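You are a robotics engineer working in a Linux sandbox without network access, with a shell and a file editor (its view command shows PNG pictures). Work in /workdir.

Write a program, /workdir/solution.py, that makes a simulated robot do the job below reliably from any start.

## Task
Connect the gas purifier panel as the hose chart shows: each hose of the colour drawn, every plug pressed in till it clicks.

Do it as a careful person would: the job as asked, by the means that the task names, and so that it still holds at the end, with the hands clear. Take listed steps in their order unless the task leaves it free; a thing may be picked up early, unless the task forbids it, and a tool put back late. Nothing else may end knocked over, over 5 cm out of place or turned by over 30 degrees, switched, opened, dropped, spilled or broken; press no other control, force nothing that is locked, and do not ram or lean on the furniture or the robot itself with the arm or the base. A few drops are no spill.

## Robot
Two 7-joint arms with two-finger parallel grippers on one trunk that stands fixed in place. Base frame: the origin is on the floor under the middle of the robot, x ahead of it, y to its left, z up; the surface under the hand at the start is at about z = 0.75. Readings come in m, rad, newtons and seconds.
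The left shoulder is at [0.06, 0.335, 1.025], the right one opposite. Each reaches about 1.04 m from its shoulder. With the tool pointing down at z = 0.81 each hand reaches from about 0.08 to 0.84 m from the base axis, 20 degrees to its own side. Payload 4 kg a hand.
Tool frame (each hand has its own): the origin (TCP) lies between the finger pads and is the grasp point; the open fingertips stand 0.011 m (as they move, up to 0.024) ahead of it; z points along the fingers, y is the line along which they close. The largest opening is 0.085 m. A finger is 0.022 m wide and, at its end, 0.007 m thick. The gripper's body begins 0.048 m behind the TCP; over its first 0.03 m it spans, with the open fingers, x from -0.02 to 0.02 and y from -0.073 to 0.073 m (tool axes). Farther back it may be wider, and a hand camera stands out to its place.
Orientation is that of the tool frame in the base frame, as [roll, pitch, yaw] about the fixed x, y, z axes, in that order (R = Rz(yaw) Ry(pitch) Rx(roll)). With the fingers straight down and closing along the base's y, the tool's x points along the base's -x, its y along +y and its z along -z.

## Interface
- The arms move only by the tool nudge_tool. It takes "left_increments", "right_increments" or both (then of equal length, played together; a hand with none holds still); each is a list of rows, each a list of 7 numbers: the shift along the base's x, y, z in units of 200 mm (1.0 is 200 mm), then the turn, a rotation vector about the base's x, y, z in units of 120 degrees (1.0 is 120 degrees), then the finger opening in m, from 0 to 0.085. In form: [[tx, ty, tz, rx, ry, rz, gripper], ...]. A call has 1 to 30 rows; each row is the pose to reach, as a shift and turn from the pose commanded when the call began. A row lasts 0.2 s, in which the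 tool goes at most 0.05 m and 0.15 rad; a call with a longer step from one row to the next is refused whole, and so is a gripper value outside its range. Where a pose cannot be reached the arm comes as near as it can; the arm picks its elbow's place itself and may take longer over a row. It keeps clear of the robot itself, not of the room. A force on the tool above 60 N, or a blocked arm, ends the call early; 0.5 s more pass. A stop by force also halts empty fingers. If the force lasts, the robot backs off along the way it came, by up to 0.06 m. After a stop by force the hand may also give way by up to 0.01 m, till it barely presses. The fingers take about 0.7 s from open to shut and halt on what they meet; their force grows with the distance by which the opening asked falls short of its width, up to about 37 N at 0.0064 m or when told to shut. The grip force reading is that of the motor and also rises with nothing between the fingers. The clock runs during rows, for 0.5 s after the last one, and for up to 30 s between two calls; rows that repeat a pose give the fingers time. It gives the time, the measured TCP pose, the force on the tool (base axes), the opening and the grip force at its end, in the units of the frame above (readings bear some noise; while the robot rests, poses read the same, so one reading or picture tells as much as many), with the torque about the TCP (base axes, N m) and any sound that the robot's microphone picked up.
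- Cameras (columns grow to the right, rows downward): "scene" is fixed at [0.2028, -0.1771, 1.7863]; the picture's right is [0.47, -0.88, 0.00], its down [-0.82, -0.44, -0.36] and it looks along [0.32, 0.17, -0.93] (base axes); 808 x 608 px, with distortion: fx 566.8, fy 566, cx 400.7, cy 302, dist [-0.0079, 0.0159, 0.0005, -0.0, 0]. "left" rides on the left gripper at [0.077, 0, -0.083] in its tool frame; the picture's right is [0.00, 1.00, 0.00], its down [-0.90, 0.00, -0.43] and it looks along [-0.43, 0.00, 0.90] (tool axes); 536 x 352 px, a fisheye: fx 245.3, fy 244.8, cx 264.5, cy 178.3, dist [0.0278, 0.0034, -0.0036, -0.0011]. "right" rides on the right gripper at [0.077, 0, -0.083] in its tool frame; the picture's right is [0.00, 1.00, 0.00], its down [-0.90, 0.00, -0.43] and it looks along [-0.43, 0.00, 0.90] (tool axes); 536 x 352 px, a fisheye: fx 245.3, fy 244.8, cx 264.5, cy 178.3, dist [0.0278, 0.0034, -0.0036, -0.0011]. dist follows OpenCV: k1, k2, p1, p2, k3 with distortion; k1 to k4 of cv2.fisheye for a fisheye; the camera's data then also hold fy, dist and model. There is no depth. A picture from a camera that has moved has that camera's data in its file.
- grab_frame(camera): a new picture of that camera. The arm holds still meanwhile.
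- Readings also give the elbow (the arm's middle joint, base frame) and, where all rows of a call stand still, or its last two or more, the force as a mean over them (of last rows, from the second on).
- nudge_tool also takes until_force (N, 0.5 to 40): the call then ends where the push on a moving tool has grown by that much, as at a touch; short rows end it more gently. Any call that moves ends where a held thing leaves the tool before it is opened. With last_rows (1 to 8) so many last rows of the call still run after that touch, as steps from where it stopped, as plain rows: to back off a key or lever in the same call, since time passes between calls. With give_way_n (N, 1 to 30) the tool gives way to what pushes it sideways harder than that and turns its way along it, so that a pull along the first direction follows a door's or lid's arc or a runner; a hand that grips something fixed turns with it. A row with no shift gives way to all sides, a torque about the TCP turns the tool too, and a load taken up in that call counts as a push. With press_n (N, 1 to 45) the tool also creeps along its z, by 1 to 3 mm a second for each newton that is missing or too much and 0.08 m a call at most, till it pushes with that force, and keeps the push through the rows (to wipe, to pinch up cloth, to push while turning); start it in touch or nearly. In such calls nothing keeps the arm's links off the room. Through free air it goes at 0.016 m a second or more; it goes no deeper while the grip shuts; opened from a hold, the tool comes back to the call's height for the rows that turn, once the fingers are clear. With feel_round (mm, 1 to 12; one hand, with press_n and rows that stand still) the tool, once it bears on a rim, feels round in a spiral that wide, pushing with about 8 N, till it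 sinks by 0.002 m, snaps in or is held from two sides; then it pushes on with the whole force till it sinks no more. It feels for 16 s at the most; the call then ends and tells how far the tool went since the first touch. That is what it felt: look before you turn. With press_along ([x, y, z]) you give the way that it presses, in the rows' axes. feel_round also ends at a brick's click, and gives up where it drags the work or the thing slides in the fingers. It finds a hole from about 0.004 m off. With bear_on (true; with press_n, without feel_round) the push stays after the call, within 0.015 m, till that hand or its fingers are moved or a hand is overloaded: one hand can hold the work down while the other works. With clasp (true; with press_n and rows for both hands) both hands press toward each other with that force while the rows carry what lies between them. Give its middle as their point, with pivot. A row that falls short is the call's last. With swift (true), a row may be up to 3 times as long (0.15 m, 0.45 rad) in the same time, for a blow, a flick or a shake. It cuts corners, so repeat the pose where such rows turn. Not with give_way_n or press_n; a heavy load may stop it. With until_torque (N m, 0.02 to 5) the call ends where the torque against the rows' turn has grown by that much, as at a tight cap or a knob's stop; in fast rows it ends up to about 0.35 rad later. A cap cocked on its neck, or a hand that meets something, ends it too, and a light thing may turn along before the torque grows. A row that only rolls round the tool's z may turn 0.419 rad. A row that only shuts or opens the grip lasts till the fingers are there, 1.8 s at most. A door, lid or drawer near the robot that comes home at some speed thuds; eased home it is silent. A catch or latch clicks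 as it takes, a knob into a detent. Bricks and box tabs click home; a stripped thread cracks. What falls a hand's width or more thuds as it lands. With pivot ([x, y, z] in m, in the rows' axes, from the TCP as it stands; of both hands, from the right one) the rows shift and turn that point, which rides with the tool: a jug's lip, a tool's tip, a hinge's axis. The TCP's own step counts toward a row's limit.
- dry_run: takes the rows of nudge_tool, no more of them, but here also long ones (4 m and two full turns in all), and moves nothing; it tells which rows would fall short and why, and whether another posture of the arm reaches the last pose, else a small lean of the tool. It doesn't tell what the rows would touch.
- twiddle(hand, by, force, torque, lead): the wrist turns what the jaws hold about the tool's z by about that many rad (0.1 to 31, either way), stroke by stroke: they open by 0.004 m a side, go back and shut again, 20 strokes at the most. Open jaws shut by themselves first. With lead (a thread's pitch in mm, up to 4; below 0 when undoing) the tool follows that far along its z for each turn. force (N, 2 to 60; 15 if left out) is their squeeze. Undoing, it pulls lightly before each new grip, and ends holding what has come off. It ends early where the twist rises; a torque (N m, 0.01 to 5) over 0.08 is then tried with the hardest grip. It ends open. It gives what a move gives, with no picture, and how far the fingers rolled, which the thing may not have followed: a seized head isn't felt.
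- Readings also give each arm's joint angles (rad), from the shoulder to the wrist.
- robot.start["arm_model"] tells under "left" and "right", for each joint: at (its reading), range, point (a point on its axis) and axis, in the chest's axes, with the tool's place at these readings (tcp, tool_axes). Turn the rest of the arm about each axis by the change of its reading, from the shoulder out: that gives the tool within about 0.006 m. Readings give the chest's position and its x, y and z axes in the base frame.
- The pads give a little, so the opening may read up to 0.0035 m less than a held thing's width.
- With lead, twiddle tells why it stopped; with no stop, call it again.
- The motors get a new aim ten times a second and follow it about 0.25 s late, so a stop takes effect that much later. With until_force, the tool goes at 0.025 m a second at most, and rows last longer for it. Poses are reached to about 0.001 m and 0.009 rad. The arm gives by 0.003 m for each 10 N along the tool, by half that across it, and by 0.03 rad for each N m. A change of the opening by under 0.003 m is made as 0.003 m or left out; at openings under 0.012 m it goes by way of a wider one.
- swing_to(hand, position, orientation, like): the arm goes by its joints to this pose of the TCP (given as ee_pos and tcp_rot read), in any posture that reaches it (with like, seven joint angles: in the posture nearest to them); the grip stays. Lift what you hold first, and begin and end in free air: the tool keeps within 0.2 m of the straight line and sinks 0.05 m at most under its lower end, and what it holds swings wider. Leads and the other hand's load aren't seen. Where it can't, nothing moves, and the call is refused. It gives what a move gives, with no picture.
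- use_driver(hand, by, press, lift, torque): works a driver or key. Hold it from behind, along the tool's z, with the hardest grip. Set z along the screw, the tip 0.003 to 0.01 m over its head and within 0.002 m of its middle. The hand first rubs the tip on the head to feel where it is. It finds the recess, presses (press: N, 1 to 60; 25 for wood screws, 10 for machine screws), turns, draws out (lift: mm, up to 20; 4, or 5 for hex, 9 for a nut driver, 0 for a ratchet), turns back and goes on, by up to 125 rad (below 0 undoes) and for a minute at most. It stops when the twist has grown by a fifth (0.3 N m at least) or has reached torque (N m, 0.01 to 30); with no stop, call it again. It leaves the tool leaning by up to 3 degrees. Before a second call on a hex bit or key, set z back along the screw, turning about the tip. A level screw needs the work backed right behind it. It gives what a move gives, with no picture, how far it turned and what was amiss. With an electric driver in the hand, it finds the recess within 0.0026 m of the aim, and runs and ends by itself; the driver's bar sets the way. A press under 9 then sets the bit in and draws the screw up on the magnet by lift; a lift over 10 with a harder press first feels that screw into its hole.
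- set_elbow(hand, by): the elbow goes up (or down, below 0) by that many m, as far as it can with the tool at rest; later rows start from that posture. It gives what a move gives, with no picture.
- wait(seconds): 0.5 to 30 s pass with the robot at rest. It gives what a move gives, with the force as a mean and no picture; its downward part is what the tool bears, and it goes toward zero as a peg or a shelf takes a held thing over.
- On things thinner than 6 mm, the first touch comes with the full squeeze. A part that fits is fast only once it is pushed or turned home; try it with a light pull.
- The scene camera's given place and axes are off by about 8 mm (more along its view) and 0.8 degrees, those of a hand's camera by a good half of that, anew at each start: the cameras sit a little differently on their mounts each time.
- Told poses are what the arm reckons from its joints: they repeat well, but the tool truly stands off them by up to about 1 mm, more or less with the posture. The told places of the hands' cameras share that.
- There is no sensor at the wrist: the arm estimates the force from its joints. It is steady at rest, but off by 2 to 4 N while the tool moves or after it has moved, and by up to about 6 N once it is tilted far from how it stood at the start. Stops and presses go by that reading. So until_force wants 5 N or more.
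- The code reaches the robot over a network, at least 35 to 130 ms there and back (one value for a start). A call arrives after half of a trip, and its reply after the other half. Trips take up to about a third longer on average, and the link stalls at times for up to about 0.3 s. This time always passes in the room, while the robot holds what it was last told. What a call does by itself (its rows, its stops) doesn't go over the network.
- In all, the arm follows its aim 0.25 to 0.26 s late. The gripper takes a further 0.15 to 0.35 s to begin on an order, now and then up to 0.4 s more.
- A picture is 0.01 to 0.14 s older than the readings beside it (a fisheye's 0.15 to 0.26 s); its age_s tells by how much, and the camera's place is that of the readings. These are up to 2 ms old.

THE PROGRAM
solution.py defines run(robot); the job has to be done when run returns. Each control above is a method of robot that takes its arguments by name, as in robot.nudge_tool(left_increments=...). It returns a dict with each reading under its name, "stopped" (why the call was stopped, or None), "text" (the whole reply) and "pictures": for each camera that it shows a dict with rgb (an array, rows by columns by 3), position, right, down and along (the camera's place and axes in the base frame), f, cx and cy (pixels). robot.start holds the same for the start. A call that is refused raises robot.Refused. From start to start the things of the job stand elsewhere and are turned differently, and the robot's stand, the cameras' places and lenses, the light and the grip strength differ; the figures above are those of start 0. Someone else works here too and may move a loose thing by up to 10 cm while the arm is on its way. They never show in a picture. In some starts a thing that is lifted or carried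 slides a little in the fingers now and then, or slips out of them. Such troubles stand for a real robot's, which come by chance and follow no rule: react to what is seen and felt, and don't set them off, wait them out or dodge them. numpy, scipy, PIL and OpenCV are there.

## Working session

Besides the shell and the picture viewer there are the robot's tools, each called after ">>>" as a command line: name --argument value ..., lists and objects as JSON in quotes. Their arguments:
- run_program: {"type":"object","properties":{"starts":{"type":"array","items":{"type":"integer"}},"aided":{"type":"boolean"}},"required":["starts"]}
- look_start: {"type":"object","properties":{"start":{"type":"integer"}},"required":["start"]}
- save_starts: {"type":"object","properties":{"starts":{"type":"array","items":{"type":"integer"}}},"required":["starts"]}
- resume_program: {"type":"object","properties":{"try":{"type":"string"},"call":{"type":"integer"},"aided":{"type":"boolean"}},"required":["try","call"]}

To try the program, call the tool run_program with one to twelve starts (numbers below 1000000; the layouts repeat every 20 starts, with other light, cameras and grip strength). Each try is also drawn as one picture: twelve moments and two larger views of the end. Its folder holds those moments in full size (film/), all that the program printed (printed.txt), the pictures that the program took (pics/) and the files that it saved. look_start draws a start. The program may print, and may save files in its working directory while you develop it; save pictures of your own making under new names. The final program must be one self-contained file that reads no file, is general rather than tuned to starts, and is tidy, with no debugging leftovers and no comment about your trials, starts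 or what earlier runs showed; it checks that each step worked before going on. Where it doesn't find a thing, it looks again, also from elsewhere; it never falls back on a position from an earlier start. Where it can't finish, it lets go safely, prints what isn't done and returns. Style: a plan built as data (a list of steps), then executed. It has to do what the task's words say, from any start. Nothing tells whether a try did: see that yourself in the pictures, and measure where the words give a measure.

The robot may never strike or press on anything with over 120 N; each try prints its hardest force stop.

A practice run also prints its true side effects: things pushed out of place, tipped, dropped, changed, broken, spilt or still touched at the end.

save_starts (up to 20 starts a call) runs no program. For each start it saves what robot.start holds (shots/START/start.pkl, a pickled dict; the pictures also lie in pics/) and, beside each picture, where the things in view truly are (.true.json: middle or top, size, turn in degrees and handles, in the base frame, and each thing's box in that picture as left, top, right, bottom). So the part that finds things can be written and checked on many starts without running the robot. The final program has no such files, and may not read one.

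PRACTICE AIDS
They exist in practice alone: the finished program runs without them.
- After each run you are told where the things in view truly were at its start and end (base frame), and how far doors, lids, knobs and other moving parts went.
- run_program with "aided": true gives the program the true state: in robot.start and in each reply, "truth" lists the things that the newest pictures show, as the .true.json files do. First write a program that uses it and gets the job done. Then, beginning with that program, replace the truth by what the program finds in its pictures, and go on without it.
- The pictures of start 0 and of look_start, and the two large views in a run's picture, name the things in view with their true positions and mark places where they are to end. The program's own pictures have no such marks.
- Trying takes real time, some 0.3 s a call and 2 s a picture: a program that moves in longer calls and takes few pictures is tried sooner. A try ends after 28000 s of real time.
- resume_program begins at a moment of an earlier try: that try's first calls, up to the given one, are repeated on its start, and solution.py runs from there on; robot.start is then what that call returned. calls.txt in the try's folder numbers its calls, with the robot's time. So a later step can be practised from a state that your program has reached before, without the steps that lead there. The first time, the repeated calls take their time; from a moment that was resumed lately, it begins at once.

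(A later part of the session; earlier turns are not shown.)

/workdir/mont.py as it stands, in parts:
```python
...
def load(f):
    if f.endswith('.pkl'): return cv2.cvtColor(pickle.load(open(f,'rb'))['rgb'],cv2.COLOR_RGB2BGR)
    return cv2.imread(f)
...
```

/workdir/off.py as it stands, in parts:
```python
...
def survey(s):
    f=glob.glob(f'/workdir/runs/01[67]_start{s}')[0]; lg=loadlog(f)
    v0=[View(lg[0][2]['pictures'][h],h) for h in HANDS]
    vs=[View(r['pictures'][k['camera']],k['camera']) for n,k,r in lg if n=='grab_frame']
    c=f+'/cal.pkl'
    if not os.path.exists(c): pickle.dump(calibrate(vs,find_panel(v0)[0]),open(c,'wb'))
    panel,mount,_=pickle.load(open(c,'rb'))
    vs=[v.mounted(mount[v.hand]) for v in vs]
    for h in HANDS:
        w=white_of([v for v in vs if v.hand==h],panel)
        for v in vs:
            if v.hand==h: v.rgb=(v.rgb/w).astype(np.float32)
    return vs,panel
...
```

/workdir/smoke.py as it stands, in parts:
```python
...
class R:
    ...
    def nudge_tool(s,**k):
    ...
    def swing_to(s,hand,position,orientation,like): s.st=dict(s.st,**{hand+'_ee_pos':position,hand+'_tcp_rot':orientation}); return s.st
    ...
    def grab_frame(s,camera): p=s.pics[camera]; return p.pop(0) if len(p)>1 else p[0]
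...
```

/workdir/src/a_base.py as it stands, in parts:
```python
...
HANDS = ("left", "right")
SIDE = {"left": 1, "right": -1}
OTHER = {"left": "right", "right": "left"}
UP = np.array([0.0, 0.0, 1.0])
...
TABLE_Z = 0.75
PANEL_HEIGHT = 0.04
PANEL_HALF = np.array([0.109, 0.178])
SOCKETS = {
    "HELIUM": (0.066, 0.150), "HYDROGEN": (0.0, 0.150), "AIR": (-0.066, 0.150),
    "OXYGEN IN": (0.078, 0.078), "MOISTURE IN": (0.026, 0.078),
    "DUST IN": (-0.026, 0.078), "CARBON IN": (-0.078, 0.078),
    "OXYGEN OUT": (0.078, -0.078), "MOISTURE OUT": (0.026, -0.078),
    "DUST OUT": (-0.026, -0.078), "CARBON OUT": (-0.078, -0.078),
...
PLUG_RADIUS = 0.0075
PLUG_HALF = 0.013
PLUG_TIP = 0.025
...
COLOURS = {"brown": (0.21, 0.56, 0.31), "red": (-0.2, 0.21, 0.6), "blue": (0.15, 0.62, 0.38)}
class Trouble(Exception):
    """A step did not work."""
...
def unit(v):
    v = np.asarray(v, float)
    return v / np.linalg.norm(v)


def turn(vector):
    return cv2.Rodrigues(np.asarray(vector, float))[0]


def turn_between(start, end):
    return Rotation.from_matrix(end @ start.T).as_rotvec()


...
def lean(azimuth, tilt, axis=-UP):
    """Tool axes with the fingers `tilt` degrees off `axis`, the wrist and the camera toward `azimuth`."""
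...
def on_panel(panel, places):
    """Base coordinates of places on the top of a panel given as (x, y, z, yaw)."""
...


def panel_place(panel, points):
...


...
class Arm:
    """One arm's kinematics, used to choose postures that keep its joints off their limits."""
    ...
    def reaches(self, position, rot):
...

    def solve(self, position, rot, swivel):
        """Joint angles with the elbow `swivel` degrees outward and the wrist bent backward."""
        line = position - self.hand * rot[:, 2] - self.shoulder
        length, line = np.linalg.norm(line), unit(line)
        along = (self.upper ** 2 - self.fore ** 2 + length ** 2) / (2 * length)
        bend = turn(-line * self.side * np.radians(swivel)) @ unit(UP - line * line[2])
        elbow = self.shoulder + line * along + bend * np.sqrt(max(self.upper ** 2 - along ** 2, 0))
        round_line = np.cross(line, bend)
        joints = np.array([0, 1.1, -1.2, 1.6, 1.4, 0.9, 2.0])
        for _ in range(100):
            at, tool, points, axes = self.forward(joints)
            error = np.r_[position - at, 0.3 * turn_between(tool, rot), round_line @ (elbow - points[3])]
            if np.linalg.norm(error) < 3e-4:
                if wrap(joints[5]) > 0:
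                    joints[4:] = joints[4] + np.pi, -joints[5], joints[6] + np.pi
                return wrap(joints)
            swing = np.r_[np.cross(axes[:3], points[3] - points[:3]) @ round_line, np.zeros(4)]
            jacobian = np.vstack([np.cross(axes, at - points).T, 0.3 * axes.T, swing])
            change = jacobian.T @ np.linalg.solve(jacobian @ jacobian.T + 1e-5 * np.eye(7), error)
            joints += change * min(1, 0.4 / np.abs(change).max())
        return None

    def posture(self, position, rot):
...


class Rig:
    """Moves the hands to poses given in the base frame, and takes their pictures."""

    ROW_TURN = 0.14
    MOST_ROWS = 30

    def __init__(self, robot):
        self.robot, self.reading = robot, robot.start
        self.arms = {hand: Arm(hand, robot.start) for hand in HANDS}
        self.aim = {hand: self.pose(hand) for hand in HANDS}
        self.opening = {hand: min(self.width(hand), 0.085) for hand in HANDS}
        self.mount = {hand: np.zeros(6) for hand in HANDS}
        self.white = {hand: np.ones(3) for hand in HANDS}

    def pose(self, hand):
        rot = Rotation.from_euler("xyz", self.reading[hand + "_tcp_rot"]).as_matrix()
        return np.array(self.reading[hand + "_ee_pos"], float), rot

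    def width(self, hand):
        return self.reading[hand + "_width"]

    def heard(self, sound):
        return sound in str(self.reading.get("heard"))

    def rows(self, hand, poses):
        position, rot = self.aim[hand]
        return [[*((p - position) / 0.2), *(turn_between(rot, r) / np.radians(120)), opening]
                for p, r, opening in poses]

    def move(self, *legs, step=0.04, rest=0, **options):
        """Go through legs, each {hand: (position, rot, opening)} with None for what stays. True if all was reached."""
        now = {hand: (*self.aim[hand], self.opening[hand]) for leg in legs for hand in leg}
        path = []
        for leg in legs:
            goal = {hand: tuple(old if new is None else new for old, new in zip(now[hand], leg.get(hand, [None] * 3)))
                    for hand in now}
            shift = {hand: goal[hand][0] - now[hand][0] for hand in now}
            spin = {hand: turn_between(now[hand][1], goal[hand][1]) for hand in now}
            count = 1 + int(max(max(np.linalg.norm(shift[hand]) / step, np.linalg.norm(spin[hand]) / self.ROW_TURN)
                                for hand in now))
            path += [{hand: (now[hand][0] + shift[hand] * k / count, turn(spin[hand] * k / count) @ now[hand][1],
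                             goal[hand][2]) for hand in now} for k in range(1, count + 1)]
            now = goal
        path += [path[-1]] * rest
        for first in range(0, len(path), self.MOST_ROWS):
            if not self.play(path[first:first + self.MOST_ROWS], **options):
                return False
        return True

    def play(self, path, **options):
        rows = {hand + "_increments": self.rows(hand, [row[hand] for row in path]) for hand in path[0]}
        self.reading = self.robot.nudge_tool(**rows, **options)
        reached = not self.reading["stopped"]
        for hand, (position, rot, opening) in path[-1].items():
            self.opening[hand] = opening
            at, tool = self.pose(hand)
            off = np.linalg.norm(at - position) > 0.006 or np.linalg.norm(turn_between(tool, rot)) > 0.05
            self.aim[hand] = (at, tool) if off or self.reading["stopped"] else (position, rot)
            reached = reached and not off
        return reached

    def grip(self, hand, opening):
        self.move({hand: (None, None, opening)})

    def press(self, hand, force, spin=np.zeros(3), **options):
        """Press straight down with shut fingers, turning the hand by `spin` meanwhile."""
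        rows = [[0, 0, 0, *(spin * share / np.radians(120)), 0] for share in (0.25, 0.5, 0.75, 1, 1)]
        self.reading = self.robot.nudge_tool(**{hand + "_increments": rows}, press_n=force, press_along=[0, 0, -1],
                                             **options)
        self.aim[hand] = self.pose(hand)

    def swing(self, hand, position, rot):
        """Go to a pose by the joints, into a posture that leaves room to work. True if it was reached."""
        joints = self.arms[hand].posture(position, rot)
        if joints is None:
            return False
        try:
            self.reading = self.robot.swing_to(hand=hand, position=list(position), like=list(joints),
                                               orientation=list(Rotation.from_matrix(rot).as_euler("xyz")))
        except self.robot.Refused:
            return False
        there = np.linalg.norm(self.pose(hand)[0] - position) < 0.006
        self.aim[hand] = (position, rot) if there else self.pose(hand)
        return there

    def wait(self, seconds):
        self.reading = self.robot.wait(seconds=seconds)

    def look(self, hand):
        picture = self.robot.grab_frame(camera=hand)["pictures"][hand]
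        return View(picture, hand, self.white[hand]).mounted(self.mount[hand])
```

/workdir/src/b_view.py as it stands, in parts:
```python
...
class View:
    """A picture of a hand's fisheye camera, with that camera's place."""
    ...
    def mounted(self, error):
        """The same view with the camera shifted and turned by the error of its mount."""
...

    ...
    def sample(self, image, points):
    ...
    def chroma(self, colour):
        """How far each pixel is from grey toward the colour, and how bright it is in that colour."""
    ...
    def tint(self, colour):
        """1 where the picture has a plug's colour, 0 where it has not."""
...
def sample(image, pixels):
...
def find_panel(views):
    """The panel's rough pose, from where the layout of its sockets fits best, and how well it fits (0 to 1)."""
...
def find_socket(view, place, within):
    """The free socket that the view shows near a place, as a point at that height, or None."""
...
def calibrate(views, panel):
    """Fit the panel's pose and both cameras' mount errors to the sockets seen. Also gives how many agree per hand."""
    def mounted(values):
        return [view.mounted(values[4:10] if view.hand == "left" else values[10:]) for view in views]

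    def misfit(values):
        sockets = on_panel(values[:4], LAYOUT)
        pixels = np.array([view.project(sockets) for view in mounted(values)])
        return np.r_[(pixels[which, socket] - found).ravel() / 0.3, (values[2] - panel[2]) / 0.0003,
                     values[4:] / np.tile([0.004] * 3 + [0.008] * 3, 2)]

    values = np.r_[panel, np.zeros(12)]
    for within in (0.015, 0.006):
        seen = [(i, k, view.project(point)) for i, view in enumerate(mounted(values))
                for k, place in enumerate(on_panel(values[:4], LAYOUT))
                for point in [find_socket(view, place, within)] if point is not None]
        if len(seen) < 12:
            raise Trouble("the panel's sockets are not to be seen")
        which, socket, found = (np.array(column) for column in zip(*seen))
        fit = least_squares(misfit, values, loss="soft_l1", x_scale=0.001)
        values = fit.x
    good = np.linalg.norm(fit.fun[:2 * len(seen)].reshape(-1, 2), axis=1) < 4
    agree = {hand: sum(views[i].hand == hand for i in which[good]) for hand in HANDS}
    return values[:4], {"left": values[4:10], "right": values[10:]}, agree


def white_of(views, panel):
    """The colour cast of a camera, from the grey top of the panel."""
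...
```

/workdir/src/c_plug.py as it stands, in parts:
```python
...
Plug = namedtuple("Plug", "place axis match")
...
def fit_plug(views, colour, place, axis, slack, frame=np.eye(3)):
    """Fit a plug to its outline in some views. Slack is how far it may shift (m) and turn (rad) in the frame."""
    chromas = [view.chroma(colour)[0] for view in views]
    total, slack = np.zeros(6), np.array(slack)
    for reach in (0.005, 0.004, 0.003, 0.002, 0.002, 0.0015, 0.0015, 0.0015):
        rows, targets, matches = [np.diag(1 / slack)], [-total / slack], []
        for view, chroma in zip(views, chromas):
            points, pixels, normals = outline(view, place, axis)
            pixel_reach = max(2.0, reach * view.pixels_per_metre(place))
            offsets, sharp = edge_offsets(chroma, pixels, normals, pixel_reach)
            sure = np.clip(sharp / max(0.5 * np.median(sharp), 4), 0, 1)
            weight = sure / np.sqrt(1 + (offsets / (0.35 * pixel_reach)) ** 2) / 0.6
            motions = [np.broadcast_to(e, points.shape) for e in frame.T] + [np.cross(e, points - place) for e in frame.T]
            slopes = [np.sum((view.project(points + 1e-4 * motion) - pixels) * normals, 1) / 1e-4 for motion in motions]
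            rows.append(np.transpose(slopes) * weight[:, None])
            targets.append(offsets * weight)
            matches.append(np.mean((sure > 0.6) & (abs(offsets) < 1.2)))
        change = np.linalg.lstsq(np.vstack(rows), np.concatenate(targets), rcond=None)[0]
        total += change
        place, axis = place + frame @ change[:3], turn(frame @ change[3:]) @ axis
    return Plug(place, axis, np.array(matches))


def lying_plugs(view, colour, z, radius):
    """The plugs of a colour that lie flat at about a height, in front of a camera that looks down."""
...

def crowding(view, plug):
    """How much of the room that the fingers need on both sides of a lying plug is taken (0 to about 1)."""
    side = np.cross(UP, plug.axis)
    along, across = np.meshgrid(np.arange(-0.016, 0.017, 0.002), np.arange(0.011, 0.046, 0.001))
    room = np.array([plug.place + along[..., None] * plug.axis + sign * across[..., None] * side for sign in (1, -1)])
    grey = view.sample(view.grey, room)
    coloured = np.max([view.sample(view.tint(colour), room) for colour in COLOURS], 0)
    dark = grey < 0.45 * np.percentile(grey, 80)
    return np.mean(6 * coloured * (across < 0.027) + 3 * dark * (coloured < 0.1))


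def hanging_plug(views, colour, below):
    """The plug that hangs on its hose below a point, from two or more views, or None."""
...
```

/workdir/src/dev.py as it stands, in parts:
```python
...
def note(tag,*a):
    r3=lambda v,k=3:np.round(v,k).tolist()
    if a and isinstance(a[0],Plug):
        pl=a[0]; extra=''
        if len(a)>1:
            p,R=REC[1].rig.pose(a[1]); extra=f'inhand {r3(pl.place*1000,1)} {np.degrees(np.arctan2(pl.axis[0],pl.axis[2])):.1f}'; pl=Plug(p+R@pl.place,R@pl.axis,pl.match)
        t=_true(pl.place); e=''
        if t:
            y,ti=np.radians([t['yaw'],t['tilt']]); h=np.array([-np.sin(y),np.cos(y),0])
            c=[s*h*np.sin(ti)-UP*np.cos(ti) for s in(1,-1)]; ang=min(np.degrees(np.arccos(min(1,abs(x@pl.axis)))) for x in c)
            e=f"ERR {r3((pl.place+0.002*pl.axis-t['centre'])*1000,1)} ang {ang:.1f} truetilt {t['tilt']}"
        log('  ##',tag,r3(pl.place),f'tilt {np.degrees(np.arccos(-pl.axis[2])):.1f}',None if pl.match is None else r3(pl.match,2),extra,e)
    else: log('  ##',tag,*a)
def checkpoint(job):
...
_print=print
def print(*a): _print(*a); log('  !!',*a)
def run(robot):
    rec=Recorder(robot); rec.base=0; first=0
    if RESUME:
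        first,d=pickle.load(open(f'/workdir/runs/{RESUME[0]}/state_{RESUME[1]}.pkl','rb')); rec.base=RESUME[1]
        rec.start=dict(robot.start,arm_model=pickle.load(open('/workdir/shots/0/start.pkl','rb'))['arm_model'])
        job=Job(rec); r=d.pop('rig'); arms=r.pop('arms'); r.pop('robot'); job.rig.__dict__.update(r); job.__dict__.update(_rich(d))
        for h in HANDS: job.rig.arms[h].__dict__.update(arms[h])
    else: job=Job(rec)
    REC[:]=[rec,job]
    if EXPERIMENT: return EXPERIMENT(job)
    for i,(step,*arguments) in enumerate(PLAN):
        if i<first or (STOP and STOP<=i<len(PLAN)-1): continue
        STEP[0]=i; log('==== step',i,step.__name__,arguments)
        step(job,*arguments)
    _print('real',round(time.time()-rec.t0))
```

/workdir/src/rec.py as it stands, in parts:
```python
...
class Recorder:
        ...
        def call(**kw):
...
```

```bash
cd /workdir && cp -r src src_v1 && python3 - <<'EOF'
import re
s=open('src/a_base.py').read()
a=s.index('    def solve(self, position, rot, swivel):'); b=s.index('        joints = np.array([0, 1.1')
s=s[:a]+'''    def elbow(self, position, rot, swivel):
        """Where the elbow lies when it is turned `swivel` degrees outward, and the way it goes on from there."""
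        line = position - self.hand * rot[:, 2] - self.shoulder
        length, line = np.linalg.norm(line), unit(line)
        along = (self.upper ** 2 - self.fore ** 2 + length ** 2) / (2 * length)
        bend = turn(-line * self.side * np.radians(swivel)) @ unit(UP - line * line[2])
        return self.shoulder + line * along + bend * np.sqrt(max(self.upper ** 2 - along ** 2, 0)), np.cross(line, bend)

    def solve(self, position, rot, swivel):
        """Joint angles with the elbow `swivel` degrees outward and the wrist bent backward."""
        elbow, round_line = self.elbow(position, rot, swivel)
'''+s[b:]
a=s.index('class Rig:')
s=s[:a]+'''class Rig:
    """Moves the hands to poses given in the base frame, and takes their pictures."""

    ROW_TURN = 0.14
    MOST_ROWS = 30

    def __init__(self, robot):
        self.robot, self.reading = robot, robot.start
        self.arms = {hand: Arm(hand, robot.start) for hand in HANDS}
        self.opening = {hand: min(self.width(hand), 0.085) for hand in HANDS}
        self.mount = {hand: np.zeros(6) for hand in HANDS}
        self.white = {hand: np.ones(3) for hand in HANDS}

    def pose(self, hand):
        rot = Rotation.from_euler("xyz", self.reading[hand + "_tcp_rot"]).as_matrix()
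        return np.array(self.reading[hand + "_ee_pos"], float), rot

    def is_at(self, hand, position, rot):
        at, tool = self.pose(hand)
        return np.linalg.norm(at - position) < 0.005 and np.linalg.norm(turn_between(tool, rot)) < 0.04

    def width(self, hand):
        return self.reading[hand + "_width"]

    def heard(self, sound):
        return sound in str(self.reading.get("heard"))

    def path(self, legs, step):
        """Rows of poses along legs, each leg {hand: (position, rot, opening)} with None for what stays."""
        now = {hand: (*self.pose(hand), self.opening[hand]) for leg in legs for hand in leg}
        rows = []
        for leg in legs:
            goal = {hand: tuple(old if new is None else new for old, new in zip(now[hand], leg.get(hand, [None] * 3)))
                    for hand in now}
            shift = {hand: goal[hand][0] - now[hand][0] for hand in now}
            spin = {hand: turn_between(now[hand][1], goal[hand][1]) for hand in now}
            count = 1 + int(max(max(np.linalg.norm(shift[hand]) / step, np.linalg.norm(spin[hand]) / self.ROW_TURN)
                                for hand in now))
            rows += [{hand: (now[hand][0] + shift[hand] * k / count, turn(spin[hand] * k / count) @ now[hand][1],
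                             goal[hand][2]) for hand in now} for k in range(1, count + 1)]
            now = goal
        return rows

    def play(self, rows, **options):
        """Run rows of poses in one call. True if the hands reached the last one."""
        increments = {}
        for hand in rows[0]:
            at, tool = self.pose(hand)
            increments[hand + "_increments"] = [
                [*((position - at) / 0.2), *(turn_between(tool, rot) / np.radians(120)), opening]
                for position, rot, opening in (row[hand] for row in rows)]
            self.opening[hand] = rows[-1][hand][2]
        self.reading = self.robot.nudge_tool(**increments, **options)
        return not self.reading["stopped"] and all(self.is_at(hand, *goal[:2]) for hand, goal in rows[-1].items())

    def move(self, *legs, step=0.04, rest=0, **options):
        """Go along legs, and once more toward where an arm fell short. True if the hands arrived."""
        rows = self.path(legs, step)
        rows += [rows[-1]] * rest
        for first in range(0, len(rows), self.MOST_ROWS):
            part = rows[first:first + self.MOST_ROWS]
            if self.play(part, **options):
                continue
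            if self.reading["stopped"]:
                return False
            for hand in part[-1]:
                self.ease(hand)
            if not self.play((self.path(part[-1:], step) + part[-1:])[:self.MOST_ROWS], **options):
                return False
        return True

    def ease(self, hand):
        """Lower an elbow that has crept up: the wrist then comes straight, and the hand follows badly."""
        drop = self.reading[hand + "_elbow"][2] - self.arms[hand].elbow(*self.pose(hand), 75)[0][2]
        if drop > 0.04 and self.reading[hand + "_joint angles"][5] > -0.65:
            self.reading = self.robot.set_elbow(hand=hand, by=-drop)

    def grip(self, hand, opening):
        self.opening[hand] = opening
        self.reading = self.robot.nudge_tool(**{hand + "_increments": [[0, 0, 0, 0, 0, 0, opening]]})

    def press(self, hand, force, spin=np.zeros(3), **options):
        """Press straight down with shut fingers, turning the hand by `spin` meanwhile."""
        rows = [[0, 0, 0, *(spin * share / np.radians(120)), 0] for share in (0.25, 0.5, 0.75, 1, 1)]
        self.reading = self.robot.nudge_tool(**{hand + "_increments": rows}, press_n=force, press_along=[0, 0, -1],
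                                             **options)

    def swing(self, hand, position, rot):
        """Go to a pose by the joints, into a posture that leaves room to work. True if it was reached."""
        joints = self.arms[hand].posture(position, rot)
        if joints is None:
            return False
        try:
            self.reading = self.robot.swing_to(hand=hand, position=list(position), like=list(joints),
                                               orientation=list(Rotation.from_matrix(rot).as_euler("xyz")))
        except self.robot.Refused:
            return False
        return self.is_at(hand, position, rot)

    def wait(self, seconds):
        self.reading = self.robot.wait(seconds=seconds)

    def look(self, hand):
        picture = self.robot.grab_frame(camera=hand)["pictures"][hand]
        return View(picture, hand, self.white[hand]).mounted(self.mount[hand])
'''
open('src/a_base.py','w').write(s)
EOF
cat > src/d_job.py <<'EOF'

# ---------------------------------------------------------------- the job

class Job:
    GRIP_AT = np.array([0.002, 0.0, 0.02])      # where a caught plug's middle lies in the tool frame
    GRIP_TILT = 35                              # degrees between the fingers and a caught plug
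    PRESS = 26                                  # N
    TROUBLES = 8                                # how many are put up with for one hose
    ASKEW = "held, but not fit for plugging in"
    # Poses for looking with both hands: ahead of the robot, aside of the panel, height, azimuth and tilt.
    TABLE_LOOKS = [(0.45, 0.22, 0.99, 180, 0), (0.68, 0.24, 0.98, 180, 0), (0.55, 0.36, 0.98, 180, 0),
                   (0.38, 0.11, 0.99, 180, 0), (0.60, 0.11, 0.99, 180, 0)]

    def __init__(self, robot):
        self.rig = Rig(robot)
        self.panel = self.station = None
        self.lying = {colour: [] for colour in COLOURS}
        self.held = dict.fromkeys(HANDS)
        self.seated = {}

    def socket(self, name):
        return on_panel(self.panel, SOCKETS[name])

    # ---- moving about

    def holds(self, hand):
        return 0.010 < self.rig.width(hand) < 0.0185

    def holding(self):
        """The hands that still hold a plug."""
        for hand in HANDS:
            if not self.holds(hand):
                self.held[hand] = None
        return [hand for hand in HANDS if self.held[hand] is not None]

    def go(self, *legs, **options):
        """Move the hands. It is a trouble if they lose a plug on the way or do not arrive."""
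        before = self.holding()
        arrived = self.rig.move(*legs, **options)
        if self.holding() != before:
            raise Trouble("a plug slipped out of the fingers")
        if not arrived:
            raise Trouble(f"a hand did not get to its place ({self.rig.reading['stopped'] or 'out of reach'})")

    def rest_pose(self, hand):
        return np.array([0.44, self.panel[1] + SIDE[hand] * 0.22, 1.02]), lean(SIDE[hand] * 150, 20), 0.05

    def rise(self, tethered):
        """Take the hands up from whatever they are near, but no higher than a hose that is plugged in allows."""
        holding, leg = self.holding(), {}
        for hand in HANDS:
            position, rot = self.rig.pose(hand)
            height = 0.96 if holding != [hand] else 0.89 if tethered else 1.11
            if position[2] < height - 0.01:
                leg[hand] = (position + 0.02 * rot[:, 0] * [1, 1, 0] + (height - position[2]) * UP, None, None)
        if leg:
            self.rig.move(leg, step=0.025)

    # ---- looking round

    def look_from(self, ahead, aside, height, azimuth, tilt):
        self.go({hand: (np.array([ahead, self.panel[1] + side * aside, height]), lean(side * azimuth, tilt), 0.085)
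                 for hand, side in SIDE.items()}, rest=2)
        return [self.rig.look(hand) for hand in HANDS]

    def take_posture(self):
        """Bring the wrists round so that the hand cameras ride on the robot's side and look ahead."""
        for hand, side in SIDE.items():
            places = np.array([(0.44, 0.27, 1.03), (0.50, 0.33, 1.08), (0.40, 0.36, 1.10)]) * [1, side, 1]
            if not any(self.rig.swing(hand, place, lean(180, 0)) for place in places):
                raise Trouble(f"the {hand} arm does not get into its working posture")

    def survey(self):
        """Find the panel, calibrate the cameras on its sockets and find the hoses."""
        rig = self.rig
        for closer in (0.0, 0.03, -0.03):
            self.panel = np.zeros(4)
            views = self.look_from(0.48 + closer, 0.13 - closer / 2, 0.99 - closer, 180, 0)
            self.panel, fit = find_panel(views)
            note("panel", self.panel, fit)
            if fit < 0.3:
                continue
            views += self.look_from(*self.TABLE_LOOKS[0]) + self.look_from(*self.TABLE_LOOKS[1])
            views += self.look_from(self.panel[0], 0.12, 0.93, 105, 30)
            views += self.look_from(self.panel[0] + 0.01, 0.12, 0.90, 175, 28)
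            found = calibrate(views, self.panel)
            if found is not None:
                break
        else:
            raise Trouble("the panel is not to be seen")
        self.panel, rig.mount = found
        views = [view.mounted(rig.mount[view.hand]) for view in views]
        for hand in HANDS:
            rig.white[hand] = white_of([view for view in views if view.hand == hand], self.panel)
        for view in views:
            view.rgb = view.rgb / rig.white[view.hand]
        for colour in COLOURS:
            self.lying[colour] = self.choices(views[:6], colour)
            note("choices", colour, [plug.place.round(3).tolist() for plug in self.lying[colour]])
        self.station = np.array([max(0.37, self.panel[0] - 0.19), 0.5 * self.panel[1], 0.90])

    def loose_plugs(self, view, colour, radius):
        """The plugs of a colour that lie on the table or the panel in a view, each with how awkward it is to take."""
        found = []
        for level in (0.0, PANEL_HEIGHT):
            for plug in lying_plugs(view, colour, TABLE_Z + level + PLUG_RADIUS, radius):
                ahead, aside = place = panel_place(self.panel, plug.place)
                gap = np.linalg.norm(np.maximum(abs(place) - PANEL_HALF, 0))
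                sight = unit(plug.place - view.position)
                standing = [self.socket(name) + PLUG_HALF * UP - plug.place for name in self.seated]
                if (gap < 0.005) != (level > 0) or any(np.linalg.norm(np.cross(sight, way)) < 0.014 for way in standing):
                    continue
                by_panel = 0.8 + (abs(aside) < 0.08) if level else 15 * max(0.0, 0.055 - gap)
                by_chart = 2 * max(0.0, 0.29 - abs(aside)) if ahead > 0.09 else 0.0
                found.append((crowding(view, plug) + by_panel + by_chart - plug.place[0], plug))
        return found

    def choices(self, views, colour):
        """The loose plugs of a colour that two views agree on, the one to take first in front."""
        found = [(np.linalg.norm(plug.place - view.position), cost, plug)
                 for view in views for cost, plug in self.loose_plugs(view, colour, 0.24)
                 if any(confirms(other, colour, plug) for other in views if other is not view)]
        chosen = []
        for _, cost, plug in sorted(found, key=lambda item: item[0]):
            if all(np.linalg.norm(plug.place - other.place) > 0.012 for _, other in chosen):
                chosen.append((cost, plug))
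        return [plug for _, plug in sorted(chosen, key=lambda item: item[0])]

    def search(self, colour):
        """Look over the table again, from one place after another, till a loose plug of the colour shows."""
        views = self.look_from(*self.TABLE_LOOKS[0])
        for pose in self.TABLE_LOOKS[1:]:
            views += self.look_from(*pose)
            self.lying[colour] = self.choices(views, colour)
            if self.lying[colour]:
                return
        raise Trouble(f"no loose {colour} hose is in sight")

    def inspect(self):
        """Look at the panel: a socket that shows as free is not connected, whatever was heard."""
        views = self.look_from(self.panel[0] - 0.04, 0.13, 0.98, 180, 0)
        for name, colour in list(self.seated.items()):
            socket = self.socket(name)
            if any(find_socket(view, socket, 0.002) is not None
                   and view.sample(view.tint(colour), socket[None])[0] < 0.3 for view in views):
                print(f"the plug has come out of {name}")
                del self.seated[name]

    # ---- taking a hose off the table

    def pick_pose(self, hand, plug, above, opening=None):
        azimuth = np.degrees(np.arctan2(plug.axis[1], plug.axis[0])) + 180 * (plug.axis[0] > 0)
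        for tilt in range(0, 31, 3):
            rot = lean(azimuth, tilt)
            position = plug.place - 0.018 * rot[:, 2]
            position[2] = plug.place[2] - 0.005 - 0.023 * rot[2, 2] - 0.011 * rot[2, 0]
            if self.rig.arms[hand].reaches(position + 0.08 * UP, rot):
                break
        return position + above * UP, rot, opening

    def forget(self, colour, plug, within):
        self.lying[colour] = [other for other in self.lying[colour]
                              if np.linalg.norm(other.place - plug.place) > within]

    def fetch(self, colour):
        """Take a hose of the colour by one plug, and lift it till it hangs free."""
        rig = self.rig
        if not self.lying[colour]:
            self.search(colour)
        seen = self.lying[colour].pop(0)
        hand = "left" if seen.place[1] > 0.5 * self.panel[1] else "right"
        self.go({hand: self.pick_pose(hand, seen, 0.2, 0.05), OTHER[hand]: self.rest_pose(OTHER[hand])},
                {hand: self.pick_pose(hand, seen, 0.09)}, rest=2)
        near = [(cost + 5 * apart, plug) for cost, plug in self.loose_plugs(rig.look(hand), colour, 0.12)
                for apart in [np.linalg.norm(plug.place - seen.place)]
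                if apart < (0.035 if plug.match[0] > 0.9 else 0.012)]
        if not near:
            self.lying[colour] = []
            raise Trouble(f"the {colour} plug is no longer where it was")
        plug = min(near, key=lambda item: item[0])[1]
        note("lying", plug)
        self.go({hand: self.pick_pose(hand, plug, 0.06, 0.03)}, {hand: self.pick_pose(hand, plug, 0.035)}, step=0.02)
        rig.move({hand: self.pick_pose(hand, plug, 0)}, step=0.005, until_force=12)
        if rig.pose(hand)[0][2] > self.pick_pose(hand, plug, 0.008)[0][2]:
            raise Trouble(f"something is in the way of the fingers at the {colour} plug")
        rig.grip(hand, 0)
        if not self.holds(hand):
            rig.grip(hand, 0.03)
            raise Trouble(f"the fingers missed the {colour} plug")
        self.held[hand] = self.ASKEW
        self.forget(colour, plug, 0.055)
        top = np.array([min(plug.place[0] + 0.02, 0.72), plug.place[1], 1.12])
        front = np.array([self.station[0] + 0.03, plug.place[1], 1.145])
        self.go({hand: self.pick_pose(hand, plug, 0.12)}, {hand: (top, lean(SIDE[hand] * 165, 28), None)},
                {hand: (front, lean(SIDE[hand] * 130, 25), None)}, step=0.035)

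    def put_down(self, tethered):
        """Lay down what the hands hold, and take them away from it."""
        holding = self.holding()
        if not holding:
            return
        if tethered:
            low = {hand: (np.r_[self.rig.pose(hand)[0][:2], 0.85], None, None) for hand in holding}
        else:
            low = {hand: (np.array([self.station[0], self.station[1] + SIDE[hand] * 0.07, 0.81]),
                          lean(SIDE[hand] * 115, 25), None) for hand in holding}
            self.rig.move({hand: (np.r_[position[:2], self.rig.pose(hand)[0][2]], rot, None)
                           for hand, (position, rot, _) in low.items()})
        self.rig.move(low, step=0.02, until_force=15)
        for hand in holding:
            self.rig.grip(hand, 0.05)
        self.rise(tethered)

    # ---- getting both plugs upright into the hands

    def hang_pose(self, hand):
        aside, above = (0.07, 0.245) if self.held[hand] is self.ASKEW else (0.045, 0.215)
        return self.station + [-0.025, SIDE[hand] * aside, above], lean(SIDE[hand] * 115, 28), None

    def watch_pose(self, hand, aside, above=0.05):
        return self.station + [0.13, SIDE[hand] * aside, above], lean(SIDE[hand] * 88, 40), 0.05

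    def catch_pose(self, hand, plug, back):
        rot = lean(SIDE[hand] * 115, self.GRIP_TILT, plug.axis)
        out = unit(rot[:, 0] - plug.axis * (rot[:, 0] @ plug.axis))
        return plug.place - rot @ self.GRIP_AT + back * out, rot, None

    def watch(self, colour, hand):
        """Let the hose come to rest in the other hand. Gives two views and the plug that hangs in them."""
        rig, holder = self.rig, OTHER[hand]
        self.go({holder: self.hang_pose(holder), hand: self.watch_pose(hand, 0.14)}, {hand: self.watch_pose(hand, 0.035)})
        for _ in range(3):
            rig.wait(5.5)
            views = [rig.look(holder), rig.look(hand)]
            plug = hanging_plug(views, colour, rig.pose(holder)[0])
            if plug is None:
                self.go({hand: self.watch_pose(hand, 0.14, 0.09)}, rest=2)
                views[0] = rig.look(hand)
                plug = hanging_plug(views, colour, rig.pose(holder)[0])
            if plug is not None and np.linalg.norm(plug.place - self.station) < 0.045:
                return views, plug
            shift = 0.02 * UP if plug is None else self.station - plug.place
            self.go({holder: (rig.pose(holder)[0] + shift, None, None), hand: self.watch_pose(hand, 0.035)})
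        self.put_down(False)
        raise Trouble(f"no {colour} plug is to be seen hanging")

    def catch(self, colour, hand):
        """Take the plug that hangs from the other hand, so that its pin points out of the fingers."""
        rig = self.rig
        views, plug = self.watch(colour, hand)
        note("hanging", plug)
        self.go({hand: self.watch_pose(hand, 0.13)}, {hand: self.catch_pose(hand, plug, 0.12)})
        rig.ease(hand)
        self.go({hand: self.catch_pose(hand, plug, 0.045)}, rest=2)
        plug = fit_plug(views + [rig.look(hand)], colour, plug.place, plug.axis, [0.005] * 3 + [0.2] * 3)
        note("hanging2", plug)
        try:
            if plug.match[-1] < 0.7 or plug.match.mean() < 0.7:
                raise Trouble(f"the {colour} plug does not hang still")
            self.go({hand: self.catch_pose(hand, plug, 0)}, step=0.02, rest=2)
            between = fit_plug([rig.look(hand)], colour, plug.place, plug.axis, [0.002] * 3 + [0.02] * 3)
            note("between", between, None, 1000 * rig.pose(hand)[1].T @ (between.place - plug.place))
            if between.match[0] < 0.6 or np.linalg.norm(between.place - plug.place) > 0.005:
                raise Trouble(f"the {colour} plug gave way to the hand")
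            position, rot = rig.pose(hand)
            rig.grip(hand, 0)
            if not self.holds(hand):
                rig.grip(hand, 0.05)
                raise Trouble(f"the fingers missed the hanging {colour} plug")
        except Trouble:
            rig.move({hand: self.catch_pose(hand, plug, 0.12)})
            raise
        self.held[hand] = Plug(rot.T @ (plug.place - position) * [1, 0, 1], unit(rot.T @ plug.axis * [1, 0, 1]), None)
        note("held", self.held[hand], hand)

    def let_hang(self, hand):
        """Let go of a plug, so that it hangs from the other hand."""
        side = SIDE[hand]
        low = self.station + [0, side * 0.09, 0.06]
        self.go({OTHER[hand]: self.hang_pose(OTHER[hand]), hand: (low, lean(side * 115, 30), None)})
        self.rig.grip(hand, 0.05)
        self.go({hand: (low + [-0.02, side * 0.07, 0.02], None, None)})

    # ---- plugging in

    def plug_pose(self, hand, socket, above, plug=None):
        """The pose that sets the held plug upright, its tip so far above a socket, the camera over free room."""
        plug = plug or self.held[hand]
        ahead, aside = SOCKETS[socket]
        azimuth = SIDE[hand] * (175 if aside * SIDE[hand] < 0 else 105 if ahead == 0 else 140)
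        rot = lean(azimuth + np.degrees(self.panel[3]), np.degrees(np.arctan2(plug.axis[0], plug.axis[2])))
        return self.socket(socket) + above * UP - rot @ (plug.place + PLUG_TIP * plug.axis), rot, None

    def beside(self, hand, socket, above):
        """For a hand that holds the other end: out of the way of the work at a socket, with the hose slack."""
        if self.held[hand] is None:
            return {}
        return {hand: (self.socket(socket) + [0, SIDE[hand] * 0.16, above], lean(SIDE[hand] * 110, 35), None)}

    def sits_well(self, colour, hand):
        """Look at the plug in the fingers, and allow for a small slide. False if it is out of place."""
        view, (position, rot), held = self.rig.look(hand), self.rig.pose(hand), self.held[hand]
        place, axis = position + rot @ held.place, rot @ held.axis
        frame = np.column_stack([np.cross(rot[:, 1], axis), rot[:, 1], axis])
        plug = fit_plug([view], colour, place, axis, [0.0003, 0.001, 0.006, 0.02, 0.02, 0.02], frame)
        slide = (plug.place - place) @ axis
        note("hover", held, hand, f"slide {1000 * slide:.1f} match {plug.match[0]:.2f}")
        if abs(slide) > 0.002:
            self.held[hand] = held._replace(place=held.place + slide * held.axis)
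        return plug.match[0] > 0.35 and -0.004 < slide < 0.007

    def plug_in(self, colour, hand, socket):
        """Press the held plug into a socket till it clicks, and let go of it."""
        other = OTHER[hand]
        self.go({hand: self.plug_pose(hand, socket, 0.06 if self.held[other] is None else 0.11),
                 **self.beside(other, socket, 0.17)})
        self.rig.ease(hand)
        for spiral in (7, 11):
            self.go({hand: self.plug_pose(hand, socket, 0.014), **self.beside(other, socket, 0.09)}, step=0.03, rest=2)
            if not self.sits_well(colour, hand):
                break
            self.go({hand: self.plug_pose(hand, socket, 0.002)})
            if self.press_home(hand, socket, spiral):
                self.seated[socket] = colour
                self.let_go(hand, socket)
                return
            self.go({hand: self.plug_pose(hand, socket, 0.035)}, step=0.015)
        self.held[hand] = self.ASKEW
        raise Trouble(f"the plug did not click into {socket}")

    def press_home(self, hand, socket, spiral):
        """Feel for the socket and press; rock a plug that sticks halfway. True if it clicked."""
        rig = self.rig
        rig.press(hand, self.PRESS, feel_round=spiral)
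        for degrees in (-5, 10, 5, -15, -4):
            position, rot = rig.pose(hand)
            depth = self.plug_pose(hand, socket, 0)[0][2] - position[2]
            note("pressed", round(1000 * depth, 1), rig.reading.get("heard"))
            if rig.heard("snap") or not 0.004 < depth < 0.016 or not self.holds(hand):
                break
            rig.press(hand, self.PRESS, rot[:, 1] * np.radians(degrees), pivot=list(self.socket(socket) - position))
        return rig.heard("snap")

    def let_go(self, hand, socket):
        """Open the fingers and back away, so that the hose slips out between them."""
        self.rig.grip(hand, 0.032)
        self.held[hand] = None
        position, rot = self.rig.pose(hand)
        position += rot[:, 1] * (rot[:, 1] @ (self.socket(socket) - position))
        out = unit(rot[:, 0] * [1, 1, 0])
        self.go({hand: (position + 0.025 * out + 0.012 * UP, None, None)},
                {hand: (position + 0.06 * out + 0.07 * UP, None, None)}, step=0.02)
        self.go({hand: (position + [-0.08, SIDE[hand] * 0.10, 0.16], None, None)})

    def unplug(self, hand, socket):
        """Pull a plug out again, so that the hose can be taken up afresh."""
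        tilt = np.radians(self.GRIP_TILT)
        plug = Plug(self.GRIP_AT, np.array([np.sin(tilt), 0, np.cos(tilt)]), None)
        position, rot, _ = self.plug_pose(hand, socket, PLUG_HALF - PLUG_TIP, plug)
        out = unit(rot[:, 0] * [1, 1, 0])
        self.go({hand: (position + 0.07 * out + 0.15 * UP, rot, 0.032), **self.beside(OTHER[hand], socket, 0.09)})
        self.rig.ease(hand)
        self.go({hand: (position + 0.06 * out + 0.07 * UP, rot, None)},
                {hand: (position + 0.025 * out + 0.012 * UP, rot, None)}, step=0.02)
        self.go({hand: (position, rot, None)}, step=0.005, until_force=15)
        self.rig.grip(hand, 0)
        if not self.holds(hand):
            self.rig.grip(hand, 0.032)
            raise Trouble(f"the fingers missed the plug in {socket}")
        self.held[hand] = self.ASKEW
        del self.seated[socket]
        self.rig.move({hand: (position + 0.05 * UP, None, None)}, step=0.01)
        self.rise(False)

    # ---- one hose

    def advance(self, colour, ends):
        """Do next what the state of the hands and the hose calls for."""
        holding = self.holding()
        askew = [hand for hand in holding if self.held[hand] is self.ASKEW]
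        seated = [hand for hand in HANDS if ends[hand] in self.seated]
        if seated and holding and not askew:
            self.plug_in(colour, holding[0], ends[holding[0]])
        elif seated:
            self.unplug(seated[0], ends[seated[0]])
        elif not holding:
            self.fetch(colour)
        elif len(holding) == 1:
            self.catch(colour, OTHER[holding[0]])
        elif askew:
            self.let_hang(askew[0])
        else:
            first = min(HANDS, key=lambda hand: abs(SOCKETS[ends[hand]][1]))
            self.plug_in(colour, first, ends[first])

    def connect(self, colour, *sockets):
        """Join two sockets by a hose of the colour, unless they are joined."""
        ends = dict(zip(HANDS, sorted(sockets, key=lambda name: -SOCKETS[name][1])))
        troubles = 0
        while self.open_ends(sockets) and troubles < self.TROUBLES:
            checkpoint(self)
            try:
                self.advance(colour, ends)
            except (Trouble, self.rig.robot.Refused) as trouble:
                print(f"{sockets[0]} to {sockets[1]}: {trouble}")
                troubles += 1
                self.rise(len(self.open_ends(sockets)) == 1)
        self.put_down(len(self.open_ends(sockets)) == 1)

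    def open_ends(self, sockets):
        return [name for name in sockets if name not in self.seated]

    def park(self):
        self.go({hand: self.rest_pose(hand) for hand in HANDS})


# The hose chart, from the far sockets to the near ones, so that the hands never reach over hoses that are plugged in.
CHART = [
    ("brown", "OXYGEN OUT", "CARRIER"),
    ("brown", "OXYGEN IN", "MOISTURE OUT"),
    ("brown", "HELIUM", "MOISTURE IN"),
    ("blue", "AIR", "DUST IN"),
    ("blue", "DUST OUT", "FLAME"),
    ("red", "CARBON OUT", "FUEL"),
    ("red", "HYDROGEN", "CARBON IN"),
]
ROUND = [(Job.connect, *hose) for hose in CHART] + [(Job.inspect,)]
# The second round only makes up for what the first has left open.
PLAN = [(Job.take_posture,), (Job.survey,)] + ROUND + ROUND + [(Job.park,)]


def run(robot):
    job = Job(robot)
    try:
        for step, *arguments in PLAN:
            step(job, *arguments)
    except (Trouble, robot.Refused) as trouble:
        print(f"giving up: {trouble}")
    for colour, *sockets in CHART:
        if job.open_ends(sockets):
            print(f"not done: the {colour} hose from {sockets[0]} to {sockets[1]}")
EOF
python3 - <<'EOF'
s=open('/workdir/src/b_view.py').read()
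s=s.replace('''    """Fit the panel's pose and both cameras' mount errors to the sockets seen. Also gives how many agree per hand."""''','''    """The panel's pose and both cameras' mount errors, fitted to the sockets seen; None if too few agree."""''')
s=s.replace('''            raise Trouble("the panel's sockets are not to be seen")''','''            return None''')
s=s.replace('''    agree = {hand: sum(views[i].hand == hand for i in which[good]) for hand in HANDS}
    return values[:4], {"left": values[4:10], "right": values[10:]}, agree''','''    if any(sum(views[i].hand == hand for i in which[good]) < 10 for hand in HANDS):
        return None
    return values[:4], {"left": values[4:10], "right": values[10:]}''')
open('/workdir/src/b_view.py','w').write(s)
s=open('/workdir/src/c_plug.py').read()
s=s.replace('''def crowding(view, plug):''','''def confirms(view, colour, plug):
    """Whether a view shows a plug where another has: what is only printed on the chart fails this."""
    if view.sample(view.chroma(colour)[0], plug.place[None])[0] < 5:
        return False
    return fit_plug([view], colour, plug.place, plug.axis, [0.001] * 3 + [0.03] * 3).match[0] > 0.7


def crowding(view, plug):''')
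s=s.replace('''            motions = [np.broadcast_to(e, points.shape) for e in frame.T] + [np.cross(e, points - place) for e in frame.T]
''','''            motions = [*frame.T, *(np.cross(way, points - place) for way in frame.T)]
''')
open('/workdir/src/c_plug.py','w').write(s)
s=open('/workdir/src/dev.py').read()
s=s.replace("if len(a)>1:\n","if len(a)>1 and a[1]:\n").replace("extra,e)","extra,e,*[r3(x,1) if isinstance(x,np.ndarray) else x for x in a[2:]])").replace("ACROSS","Job.ASKEW")
s=s.replace("""        step(job,*arguments)
    _print(""","""        step(job,*arguments)
    job.rig.look('left'); job.rig.look('right')
    _print('open',job.open_ends(SOCKETS),""")
s=s.replace("""(v if v is None or v is Job.ASKEW else 'along')""","""(v if v is None else 'askew' if v is Job.ASKEW else 'along')""")
open('/workdir/src/dev.py','w').write(s)
s=open('/workdir/off.py').read()
s=s.replace("panel,mount,_=pickle.load(open(c,'rb'))","panel,mount=pickle.load(open(c,'rb'))[:2]")
open('/workdir/off.py','w').write(s)
EOF
cat smoke.py; awk 'length>120{print FILENAME": "FNR}' src/[a-d]_*.py
```

```text
"""replays a recorded run's pictures against an ideal robot: catches typos only"""
import sys,os,runpy,pickle,numpy as np
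from scipy.spatial.transform import Rotation as Rot
sys.path.insert(0,'/workdir'); from off import loadlog
lg=loadlog('/workdir/runs/'+sys.argv[1]); os.makedirs('/tmp/smoke',exist_ok=True); os.chdir('/tmp/smoke')
class R:
    class Refused(Exception): pass
    def __init__(s):
        s.start=lg[0][2]; s.st={k:v for k,v in s.start.items() if k not in('pictures','arm_model')}; s.pics={h:[r for n,k,r in lg if n=='grab_frame' and k['camera']==h] for h in('left','right','scene')}
    def nudge_tool(s,**k):
        s.st=dict(s.st,text='',heard='snap' if 'press_n' in k else None)
        for h in('left','right'):
            if h+'_increments' in k:
                rows=np.array([[0]*7]+k[h+'_increments'],float); assert len(rows)<=31
                assert np.linalg.norm(np.diff(rows[:,:3],axis=0),axis=1).max()*0.2<=0.05 and np.linalg.norm(np.diff(rows[:,3:6],axis=0),axis=1).max()*2.094<=0.151
                r=rows[-1]; s.st[h+'_ee_pos']=list(s.st[h+'_ee_pos']+r[:3]*0.2); s.st[h+'_width']=max(r[6],0.015)
                s.st[h+'_tcp_rot']=list((Rot.from_rotvec(r[3:6]*np.radians(120))*Rot.from_euler('xyz',s.st[h+'_tcp_rot'])).as_euler('xyz'))
        return s.st
    def swing_to(s,hand,position,orientation,like): s.st=dict(s.st,**{hand+'_ee_pos':position,hand+'_tcp_rot':orientation}); return s.st
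    def wait(s,seconds): return s.st
    def grab_frame(s,camera): p=s.pics[camera]; return p.pop(0) if len(p)>1 else p[0]
runpy.run_path('/workdir/solution.py')['run'](R())
src/d_job.py: 111
src/d_job.py: 231
```

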